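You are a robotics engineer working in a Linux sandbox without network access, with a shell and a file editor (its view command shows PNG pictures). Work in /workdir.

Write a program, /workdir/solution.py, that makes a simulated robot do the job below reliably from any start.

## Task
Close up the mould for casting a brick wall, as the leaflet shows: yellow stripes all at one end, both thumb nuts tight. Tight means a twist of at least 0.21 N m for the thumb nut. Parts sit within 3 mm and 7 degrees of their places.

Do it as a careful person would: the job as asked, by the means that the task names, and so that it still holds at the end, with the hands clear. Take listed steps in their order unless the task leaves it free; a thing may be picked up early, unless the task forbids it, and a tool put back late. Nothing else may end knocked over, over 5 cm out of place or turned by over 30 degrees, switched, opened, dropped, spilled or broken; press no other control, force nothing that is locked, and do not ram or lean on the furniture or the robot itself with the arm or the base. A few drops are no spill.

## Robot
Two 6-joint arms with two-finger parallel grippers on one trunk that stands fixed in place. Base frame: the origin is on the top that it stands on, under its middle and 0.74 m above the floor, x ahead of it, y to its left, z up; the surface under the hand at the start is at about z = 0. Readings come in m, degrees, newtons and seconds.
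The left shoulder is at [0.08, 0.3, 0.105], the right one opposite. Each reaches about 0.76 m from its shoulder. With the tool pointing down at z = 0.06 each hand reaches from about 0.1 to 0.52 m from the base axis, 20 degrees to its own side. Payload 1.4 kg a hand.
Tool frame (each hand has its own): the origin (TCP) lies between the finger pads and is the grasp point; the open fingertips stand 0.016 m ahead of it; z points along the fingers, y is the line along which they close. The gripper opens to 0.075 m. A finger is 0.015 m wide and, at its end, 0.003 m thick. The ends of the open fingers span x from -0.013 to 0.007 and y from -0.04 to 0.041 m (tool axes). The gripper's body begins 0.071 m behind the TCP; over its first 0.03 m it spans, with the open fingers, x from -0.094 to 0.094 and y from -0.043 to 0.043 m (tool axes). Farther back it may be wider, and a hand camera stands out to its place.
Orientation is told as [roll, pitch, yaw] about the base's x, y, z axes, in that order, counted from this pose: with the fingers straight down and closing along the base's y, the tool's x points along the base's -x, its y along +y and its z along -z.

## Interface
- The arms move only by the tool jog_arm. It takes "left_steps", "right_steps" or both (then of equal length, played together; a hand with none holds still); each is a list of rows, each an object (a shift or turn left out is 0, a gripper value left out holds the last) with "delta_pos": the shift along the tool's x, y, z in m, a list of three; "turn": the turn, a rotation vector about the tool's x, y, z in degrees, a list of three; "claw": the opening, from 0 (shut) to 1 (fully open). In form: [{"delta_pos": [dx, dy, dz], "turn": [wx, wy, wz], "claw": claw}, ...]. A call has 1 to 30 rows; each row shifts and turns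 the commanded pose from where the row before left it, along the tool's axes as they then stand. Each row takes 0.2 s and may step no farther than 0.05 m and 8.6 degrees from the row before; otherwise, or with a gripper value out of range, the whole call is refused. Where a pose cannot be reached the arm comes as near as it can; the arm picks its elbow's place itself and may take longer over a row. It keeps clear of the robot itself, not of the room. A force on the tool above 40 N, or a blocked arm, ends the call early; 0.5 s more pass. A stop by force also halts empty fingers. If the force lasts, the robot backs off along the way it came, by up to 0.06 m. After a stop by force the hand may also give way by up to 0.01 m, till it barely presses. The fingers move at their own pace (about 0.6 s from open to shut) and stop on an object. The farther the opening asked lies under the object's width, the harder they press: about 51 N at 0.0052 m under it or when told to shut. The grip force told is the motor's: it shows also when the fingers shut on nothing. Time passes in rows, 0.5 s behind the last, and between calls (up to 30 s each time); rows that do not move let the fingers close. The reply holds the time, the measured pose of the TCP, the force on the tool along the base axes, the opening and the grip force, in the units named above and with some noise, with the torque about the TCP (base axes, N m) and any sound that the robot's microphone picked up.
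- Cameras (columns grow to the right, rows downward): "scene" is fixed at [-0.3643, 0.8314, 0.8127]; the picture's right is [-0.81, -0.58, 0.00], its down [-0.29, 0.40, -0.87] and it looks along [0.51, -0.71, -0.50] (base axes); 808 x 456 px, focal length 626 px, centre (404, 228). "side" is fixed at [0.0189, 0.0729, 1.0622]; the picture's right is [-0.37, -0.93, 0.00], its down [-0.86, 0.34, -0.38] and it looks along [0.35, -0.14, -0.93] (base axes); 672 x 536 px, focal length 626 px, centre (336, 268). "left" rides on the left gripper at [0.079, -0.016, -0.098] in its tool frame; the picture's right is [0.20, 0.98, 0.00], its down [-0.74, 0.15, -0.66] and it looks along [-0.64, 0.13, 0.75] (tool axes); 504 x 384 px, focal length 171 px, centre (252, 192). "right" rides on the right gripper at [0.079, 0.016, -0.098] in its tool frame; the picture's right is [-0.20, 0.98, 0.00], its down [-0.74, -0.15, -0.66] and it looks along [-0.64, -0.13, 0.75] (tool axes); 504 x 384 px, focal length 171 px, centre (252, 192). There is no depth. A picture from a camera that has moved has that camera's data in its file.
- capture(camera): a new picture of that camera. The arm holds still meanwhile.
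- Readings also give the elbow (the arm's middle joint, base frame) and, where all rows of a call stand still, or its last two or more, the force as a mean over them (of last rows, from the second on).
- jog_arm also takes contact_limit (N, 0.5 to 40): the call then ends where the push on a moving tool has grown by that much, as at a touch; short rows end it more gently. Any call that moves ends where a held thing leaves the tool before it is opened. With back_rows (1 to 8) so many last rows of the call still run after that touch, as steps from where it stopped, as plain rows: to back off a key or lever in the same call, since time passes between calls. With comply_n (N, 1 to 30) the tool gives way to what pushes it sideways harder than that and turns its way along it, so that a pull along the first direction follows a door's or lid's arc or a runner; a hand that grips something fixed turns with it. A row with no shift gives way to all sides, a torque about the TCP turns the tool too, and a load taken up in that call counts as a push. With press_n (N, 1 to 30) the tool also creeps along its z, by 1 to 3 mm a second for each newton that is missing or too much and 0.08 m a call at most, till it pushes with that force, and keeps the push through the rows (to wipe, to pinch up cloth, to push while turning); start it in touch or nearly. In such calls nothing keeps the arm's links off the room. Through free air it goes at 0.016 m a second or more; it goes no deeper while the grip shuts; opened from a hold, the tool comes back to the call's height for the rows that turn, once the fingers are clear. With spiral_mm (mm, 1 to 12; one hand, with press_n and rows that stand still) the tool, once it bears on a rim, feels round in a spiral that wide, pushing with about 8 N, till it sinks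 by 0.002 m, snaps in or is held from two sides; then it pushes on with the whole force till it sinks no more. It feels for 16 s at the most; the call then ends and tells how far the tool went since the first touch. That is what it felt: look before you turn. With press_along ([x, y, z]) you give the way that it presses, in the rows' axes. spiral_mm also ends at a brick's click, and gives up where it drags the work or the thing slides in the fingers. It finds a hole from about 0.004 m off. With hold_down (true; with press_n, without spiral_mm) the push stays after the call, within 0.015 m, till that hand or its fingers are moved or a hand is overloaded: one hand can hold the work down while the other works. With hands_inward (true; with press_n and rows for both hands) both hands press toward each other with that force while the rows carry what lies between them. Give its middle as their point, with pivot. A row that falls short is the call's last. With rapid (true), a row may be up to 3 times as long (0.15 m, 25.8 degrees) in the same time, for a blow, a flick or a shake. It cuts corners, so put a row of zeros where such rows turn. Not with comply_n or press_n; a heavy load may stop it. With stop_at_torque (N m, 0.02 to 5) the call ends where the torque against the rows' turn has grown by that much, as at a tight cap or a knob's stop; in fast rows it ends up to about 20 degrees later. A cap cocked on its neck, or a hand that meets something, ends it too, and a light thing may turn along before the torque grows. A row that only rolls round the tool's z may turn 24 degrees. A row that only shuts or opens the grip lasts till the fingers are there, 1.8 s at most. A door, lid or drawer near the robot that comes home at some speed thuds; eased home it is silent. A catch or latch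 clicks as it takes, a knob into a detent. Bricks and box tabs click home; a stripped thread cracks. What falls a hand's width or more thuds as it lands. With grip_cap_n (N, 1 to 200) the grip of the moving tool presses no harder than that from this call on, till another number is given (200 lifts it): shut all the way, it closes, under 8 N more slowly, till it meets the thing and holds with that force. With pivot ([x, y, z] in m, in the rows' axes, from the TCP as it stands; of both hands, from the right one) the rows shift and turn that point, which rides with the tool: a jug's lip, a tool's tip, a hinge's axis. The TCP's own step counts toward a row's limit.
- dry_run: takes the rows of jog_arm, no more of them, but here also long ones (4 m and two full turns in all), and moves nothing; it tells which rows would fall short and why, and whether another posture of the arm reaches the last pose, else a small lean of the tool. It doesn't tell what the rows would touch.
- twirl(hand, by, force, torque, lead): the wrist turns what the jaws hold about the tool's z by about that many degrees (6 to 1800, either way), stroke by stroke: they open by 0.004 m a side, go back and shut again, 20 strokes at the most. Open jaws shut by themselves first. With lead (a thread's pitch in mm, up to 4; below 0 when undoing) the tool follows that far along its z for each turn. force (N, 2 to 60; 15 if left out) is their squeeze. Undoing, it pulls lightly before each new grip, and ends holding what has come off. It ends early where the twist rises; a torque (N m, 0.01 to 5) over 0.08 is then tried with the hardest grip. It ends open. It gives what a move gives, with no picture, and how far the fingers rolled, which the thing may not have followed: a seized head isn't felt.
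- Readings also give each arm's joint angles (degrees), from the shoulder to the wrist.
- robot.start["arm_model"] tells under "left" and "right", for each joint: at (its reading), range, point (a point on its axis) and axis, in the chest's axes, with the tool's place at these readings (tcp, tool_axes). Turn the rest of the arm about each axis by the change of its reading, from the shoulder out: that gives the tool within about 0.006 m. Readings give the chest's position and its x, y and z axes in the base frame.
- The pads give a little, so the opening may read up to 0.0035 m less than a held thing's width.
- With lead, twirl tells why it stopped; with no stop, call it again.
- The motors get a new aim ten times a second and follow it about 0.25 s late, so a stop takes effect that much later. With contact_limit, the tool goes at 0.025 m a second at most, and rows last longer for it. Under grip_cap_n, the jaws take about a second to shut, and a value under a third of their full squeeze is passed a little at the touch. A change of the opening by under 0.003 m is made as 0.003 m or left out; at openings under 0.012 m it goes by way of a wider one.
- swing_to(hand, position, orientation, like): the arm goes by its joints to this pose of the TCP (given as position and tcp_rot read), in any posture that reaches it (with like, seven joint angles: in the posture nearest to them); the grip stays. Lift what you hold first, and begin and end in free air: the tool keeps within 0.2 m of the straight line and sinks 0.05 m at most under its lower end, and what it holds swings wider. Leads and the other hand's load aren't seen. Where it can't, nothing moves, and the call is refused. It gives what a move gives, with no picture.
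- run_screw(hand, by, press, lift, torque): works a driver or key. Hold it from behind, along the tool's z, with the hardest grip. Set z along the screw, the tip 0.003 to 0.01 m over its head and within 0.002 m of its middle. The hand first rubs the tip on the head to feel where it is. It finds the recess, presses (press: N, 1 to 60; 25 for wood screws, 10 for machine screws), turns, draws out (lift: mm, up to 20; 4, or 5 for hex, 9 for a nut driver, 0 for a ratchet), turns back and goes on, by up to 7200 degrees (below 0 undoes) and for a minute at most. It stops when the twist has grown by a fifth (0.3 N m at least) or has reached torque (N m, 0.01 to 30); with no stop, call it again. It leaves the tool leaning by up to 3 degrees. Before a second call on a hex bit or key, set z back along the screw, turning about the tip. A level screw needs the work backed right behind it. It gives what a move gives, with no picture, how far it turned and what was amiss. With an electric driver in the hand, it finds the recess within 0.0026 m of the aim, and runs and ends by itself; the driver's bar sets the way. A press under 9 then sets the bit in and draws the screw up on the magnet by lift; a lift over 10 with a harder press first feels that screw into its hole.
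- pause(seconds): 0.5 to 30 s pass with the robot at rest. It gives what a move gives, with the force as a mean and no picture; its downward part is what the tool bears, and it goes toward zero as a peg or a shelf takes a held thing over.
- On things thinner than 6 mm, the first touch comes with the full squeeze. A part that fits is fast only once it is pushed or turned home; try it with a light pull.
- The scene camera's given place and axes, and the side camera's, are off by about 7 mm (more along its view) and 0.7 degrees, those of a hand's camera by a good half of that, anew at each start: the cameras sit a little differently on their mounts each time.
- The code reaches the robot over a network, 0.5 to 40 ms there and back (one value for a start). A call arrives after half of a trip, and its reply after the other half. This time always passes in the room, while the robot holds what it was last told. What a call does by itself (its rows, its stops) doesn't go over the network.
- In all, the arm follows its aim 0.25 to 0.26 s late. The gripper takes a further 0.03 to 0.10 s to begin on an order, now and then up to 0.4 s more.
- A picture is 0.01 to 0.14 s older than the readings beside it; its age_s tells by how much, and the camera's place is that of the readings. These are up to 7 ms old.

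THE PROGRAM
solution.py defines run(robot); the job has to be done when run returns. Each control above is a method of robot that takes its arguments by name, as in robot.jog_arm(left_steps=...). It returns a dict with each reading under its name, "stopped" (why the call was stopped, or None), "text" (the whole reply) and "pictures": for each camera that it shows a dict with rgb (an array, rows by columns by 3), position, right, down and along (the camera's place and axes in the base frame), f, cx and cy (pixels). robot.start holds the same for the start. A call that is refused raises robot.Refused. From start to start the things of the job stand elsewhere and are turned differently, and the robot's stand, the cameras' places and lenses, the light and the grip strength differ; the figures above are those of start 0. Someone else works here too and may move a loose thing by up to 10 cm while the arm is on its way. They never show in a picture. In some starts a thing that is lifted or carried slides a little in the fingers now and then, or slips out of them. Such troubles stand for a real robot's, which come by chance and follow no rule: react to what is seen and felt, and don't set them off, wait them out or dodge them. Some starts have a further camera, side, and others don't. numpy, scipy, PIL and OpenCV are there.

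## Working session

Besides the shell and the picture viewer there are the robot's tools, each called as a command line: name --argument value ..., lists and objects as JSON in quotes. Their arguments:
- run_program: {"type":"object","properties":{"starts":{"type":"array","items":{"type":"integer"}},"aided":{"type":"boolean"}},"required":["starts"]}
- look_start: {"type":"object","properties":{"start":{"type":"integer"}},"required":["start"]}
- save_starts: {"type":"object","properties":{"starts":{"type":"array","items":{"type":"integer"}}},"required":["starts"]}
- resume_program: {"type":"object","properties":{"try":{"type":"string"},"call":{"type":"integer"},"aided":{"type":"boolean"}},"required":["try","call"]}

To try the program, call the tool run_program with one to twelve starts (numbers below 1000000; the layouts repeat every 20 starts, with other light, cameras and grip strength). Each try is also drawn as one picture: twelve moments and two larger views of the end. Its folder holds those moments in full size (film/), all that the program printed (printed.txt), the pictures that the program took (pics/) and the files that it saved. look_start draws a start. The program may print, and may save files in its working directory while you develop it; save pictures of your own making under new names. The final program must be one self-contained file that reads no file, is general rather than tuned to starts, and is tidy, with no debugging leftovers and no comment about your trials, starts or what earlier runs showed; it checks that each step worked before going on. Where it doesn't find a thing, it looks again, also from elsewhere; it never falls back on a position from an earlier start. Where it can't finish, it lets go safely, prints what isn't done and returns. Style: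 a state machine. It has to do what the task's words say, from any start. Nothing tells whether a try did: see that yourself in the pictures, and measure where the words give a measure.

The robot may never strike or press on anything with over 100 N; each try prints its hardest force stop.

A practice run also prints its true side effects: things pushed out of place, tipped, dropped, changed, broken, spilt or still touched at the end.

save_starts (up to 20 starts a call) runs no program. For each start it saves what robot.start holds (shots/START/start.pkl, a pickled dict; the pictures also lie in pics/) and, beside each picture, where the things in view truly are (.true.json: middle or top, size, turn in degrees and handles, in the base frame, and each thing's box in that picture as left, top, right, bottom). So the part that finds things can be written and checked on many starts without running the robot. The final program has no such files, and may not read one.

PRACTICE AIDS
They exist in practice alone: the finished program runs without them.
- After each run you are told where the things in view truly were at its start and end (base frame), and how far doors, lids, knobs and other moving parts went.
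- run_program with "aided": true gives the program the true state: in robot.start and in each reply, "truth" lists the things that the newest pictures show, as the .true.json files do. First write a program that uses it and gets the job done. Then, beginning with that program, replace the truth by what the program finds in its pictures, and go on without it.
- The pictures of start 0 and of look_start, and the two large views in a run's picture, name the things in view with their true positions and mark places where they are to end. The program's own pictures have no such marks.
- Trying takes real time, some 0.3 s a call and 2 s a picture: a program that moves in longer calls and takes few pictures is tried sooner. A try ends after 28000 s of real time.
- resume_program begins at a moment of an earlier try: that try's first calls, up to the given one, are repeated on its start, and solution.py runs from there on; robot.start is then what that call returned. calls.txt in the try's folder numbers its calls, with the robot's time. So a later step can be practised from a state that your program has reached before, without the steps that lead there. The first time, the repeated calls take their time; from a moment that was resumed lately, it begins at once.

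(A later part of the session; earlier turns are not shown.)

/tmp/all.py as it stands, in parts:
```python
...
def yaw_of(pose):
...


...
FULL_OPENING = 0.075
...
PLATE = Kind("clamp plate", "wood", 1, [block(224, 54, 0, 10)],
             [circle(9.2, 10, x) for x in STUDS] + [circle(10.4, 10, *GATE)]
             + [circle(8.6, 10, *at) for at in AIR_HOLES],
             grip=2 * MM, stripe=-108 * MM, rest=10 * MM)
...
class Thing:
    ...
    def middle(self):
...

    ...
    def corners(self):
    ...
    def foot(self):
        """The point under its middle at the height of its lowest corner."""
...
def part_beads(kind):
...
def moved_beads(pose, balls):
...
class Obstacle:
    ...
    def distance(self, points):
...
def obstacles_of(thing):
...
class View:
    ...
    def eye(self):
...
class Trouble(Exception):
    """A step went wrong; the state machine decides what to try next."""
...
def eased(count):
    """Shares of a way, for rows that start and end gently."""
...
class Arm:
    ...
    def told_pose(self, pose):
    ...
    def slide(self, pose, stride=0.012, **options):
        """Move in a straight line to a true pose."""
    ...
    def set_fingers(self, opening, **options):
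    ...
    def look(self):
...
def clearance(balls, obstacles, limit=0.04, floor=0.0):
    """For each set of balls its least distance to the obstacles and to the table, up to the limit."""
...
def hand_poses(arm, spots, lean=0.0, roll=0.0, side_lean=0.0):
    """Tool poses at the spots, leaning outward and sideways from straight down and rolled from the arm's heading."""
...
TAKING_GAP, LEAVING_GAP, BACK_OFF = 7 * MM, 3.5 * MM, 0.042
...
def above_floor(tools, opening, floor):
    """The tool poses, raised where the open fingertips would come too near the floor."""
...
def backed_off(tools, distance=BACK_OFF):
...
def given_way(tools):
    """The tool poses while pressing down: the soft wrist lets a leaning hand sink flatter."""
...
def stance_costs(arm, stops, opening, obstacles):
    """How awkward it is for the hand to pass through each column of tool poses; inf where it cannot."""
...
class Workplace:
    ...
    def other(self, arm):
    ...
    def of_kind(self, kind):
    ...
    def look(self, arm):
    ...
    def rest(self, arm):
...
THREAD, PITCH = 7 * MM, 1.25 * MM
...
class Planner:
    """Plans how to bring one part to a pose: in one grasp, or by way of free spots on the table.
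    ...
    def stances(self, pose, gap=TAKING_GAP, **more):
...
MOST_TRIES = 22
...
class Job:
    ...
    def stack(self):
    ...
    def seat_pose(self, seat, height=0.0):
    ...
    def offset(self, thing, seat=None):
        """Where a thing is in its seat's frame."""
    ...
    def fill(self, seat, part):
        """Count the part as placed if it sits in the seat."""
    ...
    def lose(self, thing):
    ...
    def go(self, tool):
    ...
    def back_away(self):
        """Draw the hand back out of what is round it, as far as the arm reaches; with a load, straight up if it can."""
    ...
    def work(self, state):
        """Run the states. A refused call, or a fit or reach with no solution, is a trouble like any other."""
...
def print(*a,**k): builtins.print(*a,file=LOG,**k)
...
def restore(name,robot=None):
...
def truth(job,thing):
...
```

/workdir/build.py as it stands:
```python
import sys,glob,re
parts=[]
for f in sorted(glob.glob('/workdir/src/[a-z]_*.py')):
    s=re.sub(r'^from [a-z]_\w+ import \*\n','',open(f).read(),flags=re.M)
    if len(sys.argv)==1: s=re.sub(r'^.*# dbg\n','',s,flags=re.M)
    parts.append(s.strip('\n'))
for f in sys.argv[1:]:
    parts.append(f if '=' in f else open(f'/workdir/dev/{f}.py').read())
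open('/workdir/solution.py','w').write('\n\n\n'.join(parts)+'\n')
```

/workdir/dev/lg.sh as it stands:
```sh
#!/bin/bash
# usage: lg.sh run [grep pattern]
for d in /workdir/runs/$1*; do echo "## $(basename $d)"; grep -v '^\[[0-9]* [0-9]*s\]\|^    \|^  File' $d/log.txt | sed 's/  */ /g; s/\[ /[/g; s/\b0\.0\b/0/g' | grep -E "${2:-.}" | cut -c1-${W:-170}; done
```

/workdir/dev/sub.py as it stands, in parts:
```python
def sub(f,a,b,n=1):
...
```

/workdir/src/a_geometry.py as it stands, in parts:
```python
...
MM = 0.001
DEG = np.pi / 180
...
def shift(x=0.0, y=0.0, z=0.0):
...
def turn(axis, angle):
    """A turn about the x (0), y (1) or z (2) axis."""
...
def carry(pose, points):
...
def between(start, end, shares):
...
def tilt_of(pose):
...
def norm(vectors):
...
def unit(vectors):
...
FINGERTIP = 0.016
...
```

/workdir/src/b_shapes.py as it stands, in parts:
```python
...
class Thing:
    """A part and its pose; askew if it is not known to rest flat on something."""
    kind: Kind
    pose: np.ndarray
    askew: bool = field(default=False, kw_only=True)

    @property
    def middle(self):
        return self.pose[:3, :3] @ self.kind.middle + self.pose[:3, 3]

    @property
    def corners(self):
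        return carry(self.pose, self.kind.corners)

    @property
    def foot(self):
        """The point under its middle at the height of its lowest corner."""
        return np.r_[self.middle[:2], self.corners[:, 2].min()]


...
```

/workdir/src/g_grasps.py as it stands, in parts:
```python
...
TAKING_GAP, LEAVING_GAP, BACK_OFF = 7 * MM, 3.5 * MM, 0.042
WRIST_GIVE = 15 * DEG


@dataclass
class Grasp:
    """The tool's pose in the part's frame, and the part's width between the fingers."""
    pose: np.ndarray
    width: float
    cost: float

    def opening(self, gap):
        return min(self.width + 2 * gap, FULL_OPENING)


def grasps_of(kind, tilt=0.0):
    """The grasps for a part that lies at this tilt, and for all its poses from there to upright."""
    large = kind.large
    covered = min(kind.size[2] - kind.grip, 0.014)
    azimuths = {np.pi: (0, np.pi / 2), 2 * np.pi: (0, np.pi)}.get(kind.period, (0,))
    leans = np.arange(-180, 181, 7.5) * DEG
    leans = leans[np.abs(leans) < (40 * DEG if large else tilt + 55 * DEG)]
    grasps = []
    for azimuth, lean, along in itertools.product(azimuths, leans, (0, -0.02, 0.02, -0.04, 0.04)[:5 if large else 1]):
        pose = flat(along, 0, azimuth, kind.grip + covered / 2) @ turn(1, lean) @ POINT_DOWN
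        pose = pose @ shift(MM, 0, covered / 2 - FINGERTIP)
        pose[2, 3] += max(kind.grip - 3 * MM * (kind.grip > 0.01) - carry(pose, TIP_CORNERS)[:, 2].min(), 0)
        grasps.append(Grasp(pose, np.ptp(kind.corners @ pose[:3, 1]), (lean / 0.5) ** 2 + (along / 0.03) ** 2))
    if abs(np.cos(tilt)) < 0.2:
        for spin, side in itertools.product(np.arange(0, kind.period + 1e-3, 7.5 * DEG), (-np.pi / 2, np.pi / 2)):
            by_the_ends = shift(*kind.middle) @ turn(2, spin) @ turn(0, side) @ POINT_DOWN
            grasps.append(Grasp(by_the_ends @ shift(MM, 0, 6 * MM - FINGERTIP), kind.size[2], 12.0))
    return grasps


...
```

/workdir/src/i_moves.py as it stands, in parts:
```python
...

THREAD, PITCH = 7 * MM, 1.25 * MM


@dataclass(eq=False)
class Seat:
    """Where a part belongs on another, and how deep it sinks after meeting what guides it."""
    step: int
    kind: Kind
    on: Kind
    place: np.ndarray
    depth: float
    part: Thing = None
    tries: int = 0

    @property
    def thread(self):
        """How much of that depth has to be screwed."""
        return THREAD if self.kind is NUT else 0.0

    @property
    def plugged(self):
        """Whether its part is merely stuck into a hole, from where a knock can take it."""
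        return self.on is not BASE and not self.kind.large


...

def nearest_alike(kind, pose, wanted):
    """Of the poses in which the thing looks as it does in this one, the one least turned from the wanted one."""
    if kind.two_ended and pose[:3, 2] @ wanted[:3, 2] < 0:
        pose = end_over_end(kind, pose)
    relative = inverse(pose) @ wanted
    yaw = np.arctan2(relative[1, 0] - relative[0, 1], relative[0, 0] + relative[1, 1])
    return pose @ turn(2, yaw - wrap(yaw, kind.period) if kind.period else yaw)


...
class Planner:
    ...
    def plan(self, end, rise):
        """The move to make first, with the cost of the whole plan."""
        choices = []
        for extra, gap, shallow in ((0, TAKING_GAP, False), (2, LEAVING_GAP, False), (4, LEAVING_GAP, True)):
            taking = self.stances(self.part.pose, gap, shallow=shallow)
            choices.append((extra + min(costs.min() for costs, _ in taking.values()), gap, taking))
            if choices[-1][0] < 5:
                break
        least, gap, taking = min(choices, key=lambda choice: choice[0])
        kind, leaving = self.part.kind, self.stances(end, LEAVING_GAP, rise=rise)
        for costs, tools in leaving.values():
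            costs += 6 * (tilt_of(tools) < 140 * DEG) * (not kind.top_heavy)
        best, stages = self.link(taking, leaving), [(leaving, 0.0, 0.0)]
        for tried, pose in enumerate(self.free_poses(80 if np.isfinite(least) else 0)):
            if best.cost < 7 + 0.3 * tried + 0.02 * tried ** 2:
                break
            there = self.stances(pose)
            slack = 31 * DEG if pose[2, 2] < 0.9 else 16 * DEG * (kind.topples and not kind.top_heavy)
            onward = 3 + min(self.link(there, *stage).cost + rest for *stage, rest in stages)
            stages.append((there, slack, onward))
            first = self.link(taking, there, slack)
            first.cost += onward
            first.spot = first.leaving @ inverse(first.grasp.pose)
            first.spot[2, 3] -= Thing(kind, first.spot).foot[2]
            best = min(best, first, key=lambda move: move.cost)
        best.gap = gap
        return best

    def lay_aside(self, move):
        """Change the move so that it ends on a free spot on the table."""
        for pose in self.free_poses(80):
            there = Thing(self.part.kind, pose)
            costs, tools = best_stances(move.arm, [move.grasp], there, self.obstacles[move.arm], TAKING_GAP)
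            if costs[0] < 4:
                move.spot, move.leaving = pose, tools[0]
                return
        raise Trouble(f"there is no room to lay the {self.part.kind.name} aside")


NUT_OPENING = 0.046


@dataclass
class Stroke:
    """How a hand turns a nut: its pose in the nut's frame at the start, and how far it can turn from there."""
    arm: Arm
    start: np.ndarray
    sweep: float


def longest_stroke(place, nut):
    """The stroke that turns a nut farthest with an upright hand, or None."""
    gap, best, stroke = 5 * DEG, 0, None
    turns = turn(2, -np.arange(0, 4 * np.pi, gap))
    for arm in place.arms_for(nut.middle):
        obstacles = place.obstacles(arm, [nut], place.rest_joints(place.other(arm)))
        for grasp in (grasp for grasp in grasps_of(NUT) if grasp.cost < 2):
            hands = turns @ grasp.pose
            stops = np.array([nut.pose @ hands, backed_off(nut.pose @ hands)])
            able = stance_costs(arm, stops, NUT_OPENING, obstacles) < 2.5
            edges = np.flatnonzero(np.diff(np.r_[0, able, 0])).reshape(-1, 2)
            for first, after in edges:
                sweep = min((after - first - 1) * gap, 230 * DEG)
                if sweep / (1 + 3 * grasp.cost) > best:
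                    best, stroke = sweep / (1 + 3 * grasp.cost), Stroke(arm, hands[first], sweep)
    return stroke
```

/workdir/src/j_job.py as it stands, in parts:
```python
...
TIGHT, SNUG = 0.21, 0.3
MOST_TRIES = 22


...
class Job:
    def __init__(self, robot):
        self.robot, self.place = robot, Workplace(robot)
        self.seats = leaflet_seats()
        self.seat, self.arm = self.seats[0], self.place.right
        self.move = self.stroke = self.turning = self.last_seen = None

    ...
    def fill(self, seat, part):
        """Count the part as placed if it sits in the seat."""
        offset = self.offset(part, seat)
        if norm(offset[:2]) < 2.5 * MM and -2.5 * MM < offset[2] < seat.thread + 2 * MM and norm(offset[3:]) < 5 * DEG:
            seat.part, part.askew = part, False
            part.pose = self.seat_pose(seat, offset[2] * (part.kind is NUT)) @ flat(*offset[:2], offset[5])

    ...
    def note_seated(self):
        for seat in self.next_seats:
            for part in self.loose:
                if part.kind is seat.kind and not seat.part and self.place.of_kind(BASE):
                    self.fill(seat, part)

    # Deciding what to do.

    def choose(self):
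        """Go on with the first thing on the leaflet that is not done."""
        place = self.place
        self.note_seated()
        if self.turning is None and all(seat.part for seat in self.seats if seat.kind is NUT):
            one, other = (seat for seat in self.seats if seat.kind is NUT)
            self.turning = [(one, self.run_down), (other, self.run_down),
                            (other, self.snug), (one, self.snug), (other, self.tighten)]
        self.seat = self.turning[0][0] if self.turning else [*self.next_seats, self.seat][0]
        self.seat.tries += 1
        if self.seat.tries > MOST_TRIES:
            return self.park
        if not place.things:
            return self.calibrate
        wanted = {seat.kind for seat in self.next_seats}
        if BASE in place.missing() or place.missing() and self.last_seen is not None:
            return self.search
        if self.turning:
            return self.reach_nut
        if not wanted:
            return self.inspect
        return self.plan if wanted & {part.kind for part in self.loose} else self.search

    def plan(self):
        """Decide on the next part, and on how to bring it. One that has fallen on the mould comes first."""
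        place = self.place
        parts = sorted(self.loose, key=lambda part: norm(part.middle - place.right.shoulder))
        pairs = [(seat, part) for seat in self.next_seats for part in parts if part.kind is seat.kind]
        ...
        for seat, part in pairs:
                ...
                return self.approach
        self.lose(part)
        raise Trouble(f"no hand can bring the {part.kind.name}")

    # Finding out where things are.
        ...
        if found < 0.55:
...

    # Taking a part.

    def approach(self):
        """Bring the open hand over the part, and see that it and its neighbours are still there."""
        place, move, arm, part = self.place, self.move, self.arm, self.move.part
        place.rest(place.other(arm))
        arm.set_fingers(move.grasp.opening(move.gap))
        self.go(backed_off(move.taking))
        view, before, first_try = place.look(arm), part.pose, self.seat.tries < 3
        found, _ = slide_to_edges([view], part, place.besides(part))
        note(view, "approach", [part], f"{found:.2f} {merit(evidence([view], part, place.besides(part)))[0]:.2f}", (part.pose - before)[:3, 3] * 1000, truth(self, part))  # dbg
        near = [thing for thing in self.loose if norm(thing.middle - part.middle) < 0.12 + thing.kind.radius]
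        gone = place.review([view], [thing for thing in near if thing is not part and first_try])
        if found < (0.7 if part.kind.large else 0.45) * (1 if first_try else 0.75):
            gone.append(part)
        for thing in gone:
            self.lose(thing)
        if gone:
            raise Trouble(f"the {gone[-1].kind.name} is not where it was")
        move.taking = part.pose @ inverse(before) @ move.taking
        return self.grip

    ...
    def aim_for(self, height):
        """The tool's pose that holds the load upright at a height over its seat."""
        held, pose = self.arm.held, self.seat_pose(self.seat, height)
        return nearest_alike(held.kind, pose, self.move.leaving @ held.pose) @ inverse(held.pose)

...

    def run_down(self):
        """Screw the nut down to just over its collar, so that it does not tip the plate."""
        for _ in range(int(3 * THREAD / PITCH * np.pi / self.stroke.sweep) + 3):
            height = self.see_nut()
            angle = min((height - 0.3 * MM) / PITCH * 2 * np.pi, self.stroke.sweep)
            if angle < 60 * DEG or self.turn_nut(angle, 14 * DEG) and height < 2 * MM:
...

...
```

```bash
cd /workdir && python3 - <<'E'
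exec(open('/workdir/dev/sub.py').read())
# the lower half's shallow recess
sub('i','''    part: Thing = None
    tries: int = 0
''','''    part: Thing = None
    tries: int = 0
    bias: np.ndarray = field(default_factory=lambda: np.zeros(2))
''')
sub('i','''    @property
    def plugged(self):''','''    @property
    def play(self):
        """How far sideways its part may be seen; over a shallow recess a little more means that it rides on the rim."""
        return 1.2 * MM if self.depth < 5 * MM and self.tries < MOST_TRIES / 2 else 2.5 * MM

    @property
    def plugged(self):''')
sub('i','THREAD, PITCH = 7 * MM, 1.25 * MM\n','THREAD, PITCH = 7 * MM, 1.25 * MM\nDRAG_LENGTH = 0.05\nMOST_TRIES = 22\n')
sub('j','MOST_TRIES = 22\n','')
sub('i','''    """Where a part belongs on another, and how deep it sinks after meeting what guides it."""''',
'''    """Where a part belongs on another, how deep it sinks after meeting what guides it, and how far beside to aim."""''')
sub('j','if norm(offset[:2]) < 2.5 * MM and -2.5 * MM','if norm(offset[:2]) < seat.play and -2.5 * MM')
sub('j','''        held, pose = self.arm.held, self.seat_pose(self.seat, height)
''','''        held, pose = self.arm.held, self.seat_pose(self.seat, height) @ shift(*self.seat.bias)
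''')
sub('j','''            self.fill(seat, part)
        if not seat.part:
''','''            self.fill(seat, part)
            seat.bias = np.clip(seat.bias - self.offset(part)[:2] / 2, -1.5 * MM, 1.5 * MM) * (not seat.part)
        if not seat.part:
''')
# dragging
sub('i','''def nearest_alike(''','''@dataclass
class Drag:
    """How shut fingertips draw a part along the table: the tool's pose where they touch its top, and their way."""
    arm: Arm
    part: Thing
    start: np.ndarray
    way: np.ndarray


def nearest_alike(''')
sub('i','''        raise Trouble(f"there is no room to lay the {self.part.kind.name} aside")
''','''        raise Trouble(f"there is no room to lay the {self.part.kind.name} aside")

    def ways_out(self):
        """The free ways along the table for the part, first those after which it is easiest to take."""
        ways = DRAG_LENGTH * turn(2, np.arange(16) * np.pi / 8)[:, :3, 0]
        poses = shift(*np.moveaxis(np.linspace(0, ways, 6), -1, 0)) @ self.part.pose
        rooms = clearance(moved_beads(poses, part_beads(self.part.kind)), self.obstacles[self.place.right], 0.04, -1)
        free = (rooms.min(0) > min(rooms[0, 0], 4 * MM) - 2 * MM) & (rooms[-1] > min(rooms[0, 0], 0.01))
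        efforts = [min(15, *(costs.min() for costs, _ in self.stances(pose).values())) - 60 * room
                   + 20 * min(abs(norm(pose[:3, 3] - arm.shoulder) - 0.32) for arm in self.obstacles)
                   for pose, room in zip(poses[-1, free], rooms[-1, free])]
        return ways[free][np.argsort(efforts)]

    def best_drag(self):
        """How to draw the part out of a place where no hand can take it, or None."""
        part, kind = self.part, self.part.kind
        spots = np.array([[*part.middle[:2], part.corners[:, 2].max()]])
        if kind.large:
            sides = (-22 * MM, 22 * MM) if kind.soft else (0,)
            spots = carry(part.pose, list(itertools.product((-0.02, 0, 0.02), sides, [kind.size[2]])))
        angles = np.array(list(itertools.product((-20, 0, 20, 40), range(-120, 121, 30), (-25, 0, 25)))).T * DEG
        for way in self.ways_out():
            drags = []
            for (arm, obstacles), spot in itertools.product(self.obstacles.items(), spots):
                tools = hand_poses(arm, spot, *angles) @ shift(z=-FINGERTIP)
                stops = [shift(*way * share) @ tools for share in (0, 0.5, 1)]
                stops += [given_way(stops[0]), given_way(stops[2]), backed_off(stops[0]), backed_off(stops[2])]
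                costs = stance_costs(arm, np.array(stops), 0, obstacles) + (np.pi - tilt_of(tools)) ** 2
                costs += 20 * norm(np.cross(spot - part.middle, unit(way))[2:])
                drags.append((costs.min(), Drag(arm, part, tools[costs.argmin()], way)))
            cost, drag = min(drags, key=lambda choice: choice[0])
            if np.isfinite(cost):
                return drag
''')
sub('j','''        self.lose(part)
        raise Trouble(f"no hand can bring the {part.kind.name}")
''','''        self.drag = Planner(place, part).best_drag()
        if self.drag:
            self.arm = self.drag.arm
            return self.draw_out
        self.lose(part)
        raise Trouble(f"no hand can bring the {part.kind.name}")
''')
sub('j','self.move = self.stroke = self.turning','self.move = self.drag = self.stroke = self.turning')
sub('j','''    # Taking a part.

''','''    # Taking a part.

    def draw_out(self):
        """Press the shut fingertips lightly on a part that lies too close to something, and draw it into the open."""
        place, drag, arm = self.place, self.drag, self.arm
        print("== drag", drag.part.kind.name, arm.side, drag.way * 1000, round(180 - tilt_of(drag.start) / DEG), truth(self, drag.part))  # dbg
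        place.rest(place.other(arm))
        arm.set_fingers(0)
        self.go(backed_off(drag.start))
        place.look(arm)
        self.lose(drag.part)
        arm.slide(shift(z=2 * MM) @ drag.start, 0.006, contact_limit=10)
        rows = between(arm.aim, arm.told_pose(shift(*drag.way) @ arm.pose), np.r_[np.zeros(8), eased(12)])
        arm.play(rows, press_n=5, press_along=(-arm.pose[2, :3]).tolist())
        print("  dragged", (arm.pose - drag.start)[:3, 3] * 1000, arm.force)  # dbg
        self.last_seen += drag.way / 2
        self.back_away()
        return self.choose

''')
# both nuts are started before either is run down
sub('j','''            self.turning = [(one, self.run_down), (other, self.run_down),
                            (other, self.snug), (one, self.snug), (other, self.tighten)]''',
'''            self.turning = [(one, self.start_nut), (other, self.run_down), (one, self.run_down),
                            (one, self.snug), (other, self.snug), (one, self.tighten)]''')
sub('j','''    def run_down(self):
        """Screw the nut down to just over its collar, so that it does not tip the plate."""''',
'''    def start_nut(self):
        """Screw the nut half way down, so that it stays on if the other one tips the plate."""
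        return self.run_down(THREAD / 2)

    def run_down(self, gap=0.3 * MM):
        """Screw the nut down to just over its collar, so that it does not tip the plate."""''')
sub('j','angle = min((height - 0.3 * MM) / PITCH','angle = min((height - gap) / PITCH')
E
grep -n "^def shift" -A8 src/a_geometry.py; grep -n "^def between" -A8 src/a_geometry.py;  grep -n "^def norm" -A3 src/a_geometry.py; grep -n "^def tilt_of" -A3 src/a_geometry.py; grep -n "^def carry" -A3 src/a_geometry.py
cat > dev/mc4.py <<'E'
exec(open('/workdir/dev/ck.py').read())
import time
files=sorted(glob.glob(f'/workdir/dev/mc/bad_{sys.argv[1]}_*.pkl')); res=[]
for f in files:
    job=restore(f); pl=job.place; part=job.move.part; t=time.time(); chain=[]; at=(inverse(pl.stand)@part.pose)[:2,3]*1000
    for step in range(3):
        P=Planner(pl,part); d=P.best_drag()
        if not d: chain.append('none'); break
        part.pose=shift(*d.way)@part.pose
        least=min(c.min() for gap,sh in ((TAKING_GAP,False),(LEAVING_GAP,True),(LEAVING_GAP,False)) for c,_ in P.stances(part.pose,gap,shallow=sh).values())
        chain.append(f'{d.arm.side[0]}{180-tilt_of(d.start)/DEG:.0f}:{least:.0f}')
        if np.isfinite(least): break
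    print(f[16:-4],part.kind.name[:6],at.round().astype(int),*chain,f'{time.time()-t:.0f}s',flush=True)
E
export OMP_NUM_THREADS=1 OPENBLAS_NUM_THREADS=1
timeout 500 python3 dev/mc4.py 5 > /tmp/m1.txt 2>&1 & timeout 500 python3 dev/mc4.py 6 > /tmp/m2.txt 2>&1; wait; cat /tmp/m1.txt /tmp/m2.txt > /tmp/m.txt; wc -l /tmp/m.txt; grep -c none /tmp/m.txt; grep -E "none|inf [0-9]+s|Error" /tmp/m.txt | sed 's/  */ /g; s/bad_//' | paste - - - | head -20; grep -v none /tmp/m.txt | head -8
```

```text
30:def shift(x=0.0, y=0.0, z=0.0):
31-    x, y, z = np.broadcast_arrays(x, y, z)
32-    pose = np.tile(np.eye(4), x.shape + (1, 1))
33-    pose[..., :3, 3] = np.stack([x, y, z], -1)
34-    return pose
35-
36-
37-def turn(axis, angle):
38-    """A turn about the x (0), y (1) or z (2) axis."""
68:def between(start, end, shares):
69-    return start @ motion(np.multiply.outer(shares, step_of(inverse(start) @ end)))
70-
71-
72-def yaw_of(pose):
73-    return np.arctan2(pose[..., 1, 0], pose[..., 0, 0])
74-
75-
76-def tilt_of(pose):
84:def norm(vectors):
85-    return np.linalg.norm(vectors, axis=-1)
86-
87-
76:def tilt_of(pose):
77-    return np.arccos(np.clip(pose[..., 2, 2], -1, 1))
78-
79-
64:def carry(pose, points):
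65-    return np.asarray(points) @ np.swapaxes(pose[..., :3, :3], -1, -2) + pose[..., None, :3, 3]
66-
67-
100 /tmp/m.txt
15
5_15 collar [ 539 -437] none 1s	5_16 collar [ 544 -415] none 1s	5_42 air ri [ -48 -398] none 1s
5_44 collar [ 527 -426] none 1s	5_8 collar [ 528 -442] none 1s	6_10 vent c [ 480 -300] none 0s
6_13 window [ 119 -334] none 1s	6_17 vent c [288 226] none 0s	6_22 collar [ 637 -143] none 0s
6_23 collar [ 122 -287] none 1s	6_3 air ri [ 547 -346] none 1s	6_32 air ri [ 552 -457] none 0s
6_35 air ri [ 633 -323] none 0s	6_39 collar [ 657 -369] none 1s	6_8 collar [ 533 -382] none 1s
bad_5_1 thumb  [ 136 -307] r32:0 1s
bad_5_10 door c [ 33 -56] r20:0 1s
bad_5_11 collar [ 529 -454] r32:0 1s
bad_5_12 window [ 143 -350] r20:0 1s
bad_5_13 window [471 -69] r20:0 0s
bad_5_14 thumb  [ 230 -553] r46:0 0s
bad_5_17 thumb  [ 459 -440] r40:0 0s
bad_5_18 window [ 131 -307] r32:0 1s
```

```bash
cd /workdir && cat > dev/t264.py <<'E'
def START(job):
    for arm in job.place.arms:
        arm.reply=job.robot.start; arm.aim=arm.reading; arm.claw=min(arm.width/FULL_OPENING,1); arm.correction=np.eye(4)
    for s in job.seats: s.bias=np.zeros(2)
    job.lose(job.place.of_kind(PLATE)[0]); job.last_seen=job.stack[0].middle+[.05,0,0]; job.seat.tries=2
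    job.work(job.choose)
E
python3 build.py wrap 'RESUME=("045_start264",257)' t264; tail -1 runs/042_start264/calls.txt
```

```text
479 731.6 s jog_arm
```

resume_program --try "042_start264" --call 479 --aided true

```text
start 264: the program ran to its end; ended at 1098 s after 140 calls; force stops 0; side effects: none; picture: runs/046_start264/film.png
truly, at the start (base frame, m): mould clamp base middle [0.288, -0.106, 0.04], turned -96.0 degrees; lower mould half middle [0.236, 0.154, 0.009], turned 17.0 degrees; window core middle [0.202, 0.016, 0.013], turned 39.0 degrees; door core middle [0.374, 0.002, 0.013], turned 90.0 degrees; window core middle [0.17, -0.11, 0.013], turned 25.0 degrees; round vent core middle [0.182, 0.07, 0.013], turned -138.0 degrees; upper mould half middle [0.436, 0.184, 0.008], turned -168.0 degrees; plywood clamp plate middle [0.43, -0.125, 0.015], turned -90.0 degrees; pressure collar middle [0.351, -0.395, 0.005], turned -32.0 degrees; pressure collar middle [0.175, -0.203, 0.005], turned -42.0 degrees; pouring cup middle [0.491, -0.298, 0.018], turned -37.0 degrees; air riser middle [0.241, -0.356, 0.019], turned 170.0 degrees; air riser middle [0.115, -0.198, 0.019], turned 168.0 degrees; thumb nut middle [0.305, -0.266, 0.008], turned 107.0 degrees; thumb nut middle [0.198, -0.313, 0.008], turned -49.0 degrees; slate roof middle [0.43, 0.335, 0.026], turned -90.0 degrees
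truly, at the end (base frame, m): mould clamp base middle [0.288, -0.106, 0.04], turned -96.0 degrees; lower mould half middle [0.288, -0.106, 0.018], turned -96.0 degrees; window core middle [0.289, -0.127, 0.027], turned 85.0 degrees; door core middle [0.285, -0.098, 0.027], turned 84.0 degrees; window core middle [0.295, -0.071, 0.027], turned -5.0 degrees; round vent core middle [0.289, -0.149, 0.027], turned 170.0 degrees; upper mould half middle [0.288, -0.106, 0.035], turned -95.0 degrees; plywood clamp plate middle [0.345, -0.102, 0.013], turned -96.0 degrees; pressure collar middle [0.351, -0.395, 0.005], turned -32.0 degrees; pressure collar middle [0.175, -0.203, 0.005], turned -42.0 degrees; pouring cup middle [0.491, -0.298, 0.018], turned -37.0 degrees; air riser middle [0.241, -0.356, 0.019], turned 170.0 degrees; air riser middle [0.115, -0.198, 0.019], turned 168.0 degrees; thumb nut middle [0.305, -0.266, 0.008], turned 107.0 degrees; thumb nut middle [0.198, -0.313, 0.008], turned -49.0 degrees; grooved timber post middle [0.26, 0.325, 0.041], turned -90.0 degrees
```

```bash
cd /workdir && W=150 dev/lg.sh 046 | head -40; ls runs/046_start264/film
```

```text
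## 046_start264
 confirm 269 clamp plate [108.1 -291.3 12.9] 0.46 0.73 -> 0.98 1.34 True 17 T[-0.1 -0.7 0.1] 18
 searched [-17.2 -410.5 222.8 -170.5] []
== clamp plate right inf lean 38 
== drag clamp plate right [19.1 46.2 0] 0 T[-0.1 -0.7 0.1] 18
 dragged [15.8 39.5 -2.6] [-1.4 -3.1 0.4]
 confirm 293 clamp plate [110.2 -286.6 12.5] 0.36 0.70 -> 0.99 1.40 True 17 T[-0.2 -0.4 0.5] 17
 searched [-2.3 -388.2 237.7 -148.2] []
== clamp plate right inf lean 38 
Trouble: no hand can bring the clamp plate.
 confirm 313 clamp plate [110.2 -286.5 12.6] 0.54 0.81 -> 0.99 1.34 True 17 T[-0.2 -0.5 0.4] 17
 searched [-9.8 -406.6 230.2 -166.6] []
== clamp plate right inf lean 38 
Trouble: no hand can bring the clamp plate.
 confirm 332 clamp plate [110.2 -286.5 12.5] 0.46 0.73 -> 0.98 1.41 True 17 T[-0.2 -0.5 0.5] 17
 searched [-9.8 -406.5 230.2 -166.5] []
== clamp plate right inf lean 38 
Trouble: no hand can bring the clamp plate.
 confirm 351 clamp plate [110.2 -286.6 12.6] 0.46 0.71 -> 0.97 1.23 True 17 T[-0.2 -0.4 0.4] 17
 searched [-9.8 -406.5 230.2 -166.5] []
== clamp plate right inf lean 38 
Trouble: no hand can bring the clamp plate.
 confirm 370 clamp plate [110.2 -286.5 12.6] 0.37 0.65 -> 0.98 1.30 True 17 T[-0.2 -0.5 0.4] 17
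 searched [-9.8 -406.6 230.2 -166.6] []
== clamp plate right inf lean 38 
Trouble: no hand can bring the clamp plate.
 confirm 389 clamp plate [110.2 -286.6 12.6] 0.55 0.90 -> 0.99 1.33 True 17 T[-0.2 -0.4 0.4] 17
 searched [-9.8 -406.5 230.2 -166.5] []
== clamp plate right inf lean 38 
Trouble: no hand can bring the clamp plate.
Not done: step 5, clamp plate not placed; step 6, collar not placed; step 6, collar not placed; step 7, thumb nut not placed; step 7, thumb nut not pl
END 397 calls 1098.0 s; real 310 MB 330 cpu 137
00_0s.png
01_38s.png
02_64s.png
03_105s.png
04_183s.png
05_259s.png
06_327s.png
07_462s.png
08_652s.png
09_856s.png
10_953s.png
11_1098s.png
```

```bash
cd /workdir && python3 - <<'E'
import re
exec(open('/workdir/dev/sub.py').read())
s=open('src/i_moves.py').read()
a=s.index('    def ways_out(self):'); b=s.index('\n\nNUT_OPENING')
s=s[:a]+'''    def ways_out(self):
        """The free ways along the table for the part, first those after which it is easiest to take."""
        part = self.part
        headings = yaw_of(part.pose) + np.arange(0, 360, 90 if part.kind.large else 22.5) * DEG
        ways = np.vstack([length * turn(2, headings)[:, :3, 0] for length in (0.03, 0.06, 0.1)[:2 + part.kind.large]])
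        poses = shift(*np.moveaxis(np.linspace(0, ways, 8), -1, 0)) @ part.pose
        rooms = clearance(moved_beads(poses, part_beads(part.kind)), self.obstacles[self.place.right], 0.04, -1)
        free = rooms.min(0) > min(rooms[0, 0], 4 * MM) - 2 * MM
        efforts = [min(15, *(costs.min() for costs, _ in self.stances(pose).values())) - 60 * room
                   + 20 * min(abs(norm(pose[:3, 3] - arm.shoulder) - 0.32) for arm in self.obstacles)
                   for pose, room in zip(poses[-1, free], rooms[-1, free])]
        return ways[free][np.argsort(efforts)]

    def best_shove(self):
        """How to push the part out of a place where no hand can take it, or None."""
        part, body = self.part, obstacles_of(self.part)
        angles = np.array(list(itertools.product((-20, 0, 20, 40), range(-120, 121, 30), (-25, 0, 25)))).T * DEG
        heights = part.foot[2] + 2 * MM, part.middle[2] - 2 * MM
        for way in self.ways_out():
            behind = part.middle - np.outer(np.arange(0, part.kind.radius, MM), unit(way))
            rear, shoves = behind[np.min([solid.distance(behind) for solid in body], 0) < MM][-1], []
            for (arm, obstacles), gap, z in itertools.product(self.obstacles.items(), (0.01, 0.017, 0.025), heights):
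                spot, run_up = np.r_[rear[:2], z], gap * unit(way)
                tools = above_floor(hand_poses(arm, spot - run_up, *angles) @ shift(z=-FINGERTIP), 0, part.foot[2])
                down = [backed_off(tools, distance) for distance in (0, BACK_OFF / 2, BACK_OFF)]
                along = [shift(*(way + run_up) * share) @ tools for share in (0.25, 0.5, 0.75, 1)]
                costs = (stance_costs(arm, np.array(down), 0, obstacles + body) + (np.pi - tilt_of(tools)) ** 2
                         + stance_costs(arm, np.array(along + [backed_off(along[-1])]), 0, obstacles) + 50 * (gap + z))
                shoves.append((costs.min(), Shove(arm, part, tools[costs.argmin()], way + run_up - 5 * MM * unit(way))))
            cost, shove = min(shoves, key=lambda choice: choice[0])
            if np.isfinite(cost):
                return shove
'''+s[b:]
s=s.replace('DRAG_LENGTH = 0.05\n','').replace('class Drag:','class Shove:').replace('''"""How shut fingertips draw a part along the table: the tool's pose where they touch its top, and their way."""''','''"""How shut fingers push a part along the table: the tool's pose behind the part, and its way from there."""''')
s=s.replace('''            costs += 6 * (tilt_of(tools) < 140 * DEG) * (not kind.top_heavy)
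''','''            costs += 6 * (tilt_of(tools) < 140 * DEG) * (not kind.top_heavy)
            costs += [20 * (abs(grasp.pose[0, 3]) > END_GRASPS[0] - 0.015) for grasp in self.grasps]
''')
open('src/i_moves.py','w').write(s)
s=open('src/j_job.py').read()
a=s.index('    def draw_out(self):'); b=s.index('    def approach(self):')
s=s[:a]+'''    def push_out(self):
        """With shut fingers, ease a part that lies too close to something into the open."""
        place, shove, arm = self.place, self.shove, self.arm
        print("== shove", shove.part.kind.name, arm.side, shove.way * 1000, round(180 - tilt_of(shove.start) / DEG), truth(self, shove.part))  # dbg
        place.rest(place.other(arm))
        arm.set_fingers(0)
        self.go(backed_off(shove.start))
        place.look(arm)
        self.lose(shove.part)
        for goal in (shove.start, shift(*shove.way) @ shove.start):
            if not any(not arm.slide(goal, 0.005, contact_limit=12) for _ in range(2)):
                raise Trouble(f"the {shove.part.kind.name} could not be pushed all the way")
            print("  shoved", (arm.pose - shove.start)[:3, 3] * 1000, arm.force)  # dbg
        self.last_seen += shove.way / 2
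        self.back_away()
        return self.choose

'''+s[b:]
s=s.replace('''        self.drag = Planner(place, part).best_drag()
        if self.drag:
            self.arm = self.drag.arm
            return self.draw_out
''','''        self.shove = Planner(place, part).best_shove()
        if self.shove:
            self.arm = self.shove.arm
            return self.push_out
''').replace('self.move = self.drag =','self.move = self.shove =')
s=s.replace('if not any(not arm.slide(goal, 0.005, contact_limit=12) for _ in range(2)):','if all(arm.slide(goal, 0.005, contact_limit=12) for _ in range(2)):')
open('src/j_job.py','w').write(s)
sub('g','WRIST_GIVE = 15 * DEG\n','''WRIST_GIVE = 15 * DEG
# How far from a long part's middle it is held: to seat it, and merely to get it out of a tight place.
MIDDLE_GRASPS, END_GRASPS = (0, 0.02, 0.04), (0.07, 0.085, 0.1)
''')
sub('g','''    grasps = []
    for azimuth, lean, along in itertools.product(azimuths, leans, (0, -0.02, 0.02, -0.04, 0.04)[:5 if large else 1]):
''','''    reaches = np.array([reach for reach in MIDDLE_GRASPS + END_GRASPS if reach < kind.size[0] / 2 - 0.01] if large else [0])
    grasps = []
    for azimuth, lean, along in itertools.product(azimuths, leans, np.union1d(-reaches, reaches)):
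''')
sub('g','''    reaches = np.array([reach for reach in MIDDLE_GRASPS + END_GRASPS if reach < kind.size[0] / 2 - 0.01] if large else [0])
''','''    reaches = np.array(MIDDLE_GRASPS + END_GRASPS)
    reaches = reaches[reaches <= large * (kind.size[0] / 2 - 0.01)]
''')
E
sed -i 's/P.best_drag()/P.best_shove()/; s/part.pose=shift(\*d.way)@part.pose/part.pose=shift(*d.way*(1-.012\/norm(d.way)))@part.pose/' dev/mc4.py
export OMP_NUM_THREADS=1 OPENBLAS_NUM_THREADS=1
timeout 500 python3 dev/mc4.py 5 > /tmp/m1.txt 2>&1 & timeout 500 python3 dev/mc4.py 6 > /tmp/m2.txt 2>&1; wait; cat /tmp/m1.txt /tmp/m2.txt > /tmp/m.txt; wc -l /tmp/m.txt; grep -c none /tmp/m.txt; grep -E "none|inf [0-9]+s|Error" /tmp/m.txt | sed 's/  */ /g; s/bad_//' | paste - - - | head -20; grep -v none /tmp/m.txt | head -4; grep -n "plan$" runs/046_start264/log.txt | head -2
```

```text
100 /tmp/m.txt
17
5_14 thumb [ 230 -553] r40:inf r46:inf r40:inf 12s	5_16 collar [ 544 -415] none 8s	5_42 air ri [ -48 -398] none 7s
5_43 air ri [ -22 -323] r25:inf none 13s	5_48 pourin [ 608 -429] none 5s	5_56 air ri [ 230 -474] r32:inf r32:inf r32:inf 18s
6_10 vent c [ 480 -300] none 5s	6_13 window [ 119 -334] none 6s	6_16 window [547 243] l32:inf l46:inf l46:inf 9s
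6_17 vent c [288 226] none 5s	6_2 air ri [ 295 -575] none 7s	6_20 thumb [ 119 -345] none 8s
6_22 collar [ 637 -143] none 5s	6_26 collar [ 110 -353] none 7s	6_27 window [467 -78] none 8s
6_3 air ri [ 547 -346] none 5s	6_32 air ri [ 552 -457] none 4s	6_35 air ri [ 633 -323] none 5s
6_39 collar [ 657 -369] none 6s	6_8 collar [ 533 -382] none 5s	
bad_5_1 thumb  [ 136 -307] r32:0 3s
bad_5_10 door c [ 33 -56] r32:0 2s
bad_5_11 collar [ 529 -454] r32:0 4s
bad_5_12 window [ 143 -350] r32:0 3s
6:[275 768s] plan
16:[299 829s] plan
```

```bash
cd /workdir && ls && wc -l src/* && cat build.py && cat dev/t264.py && cat dev/lg.sh
```

```text
build.py
dev
mont.py
pics
runs
shots
solution.py
src
start0
truth.py
up.py
v
      0 src/__pycache__
    175 src/a_geometry.py
    308 src/b_shapes.py
    229 src/c_views.py
    242 src/d_arm.py
    125 src/e_planning.py
    332 src/f_finding.py
    111 src/g_grasps.py
    243 src/h_workplace.py
    232 src/i_moves.py
    610 src/j_job.py
   2607 totalwc: src/__pycache__: Is a directory
```

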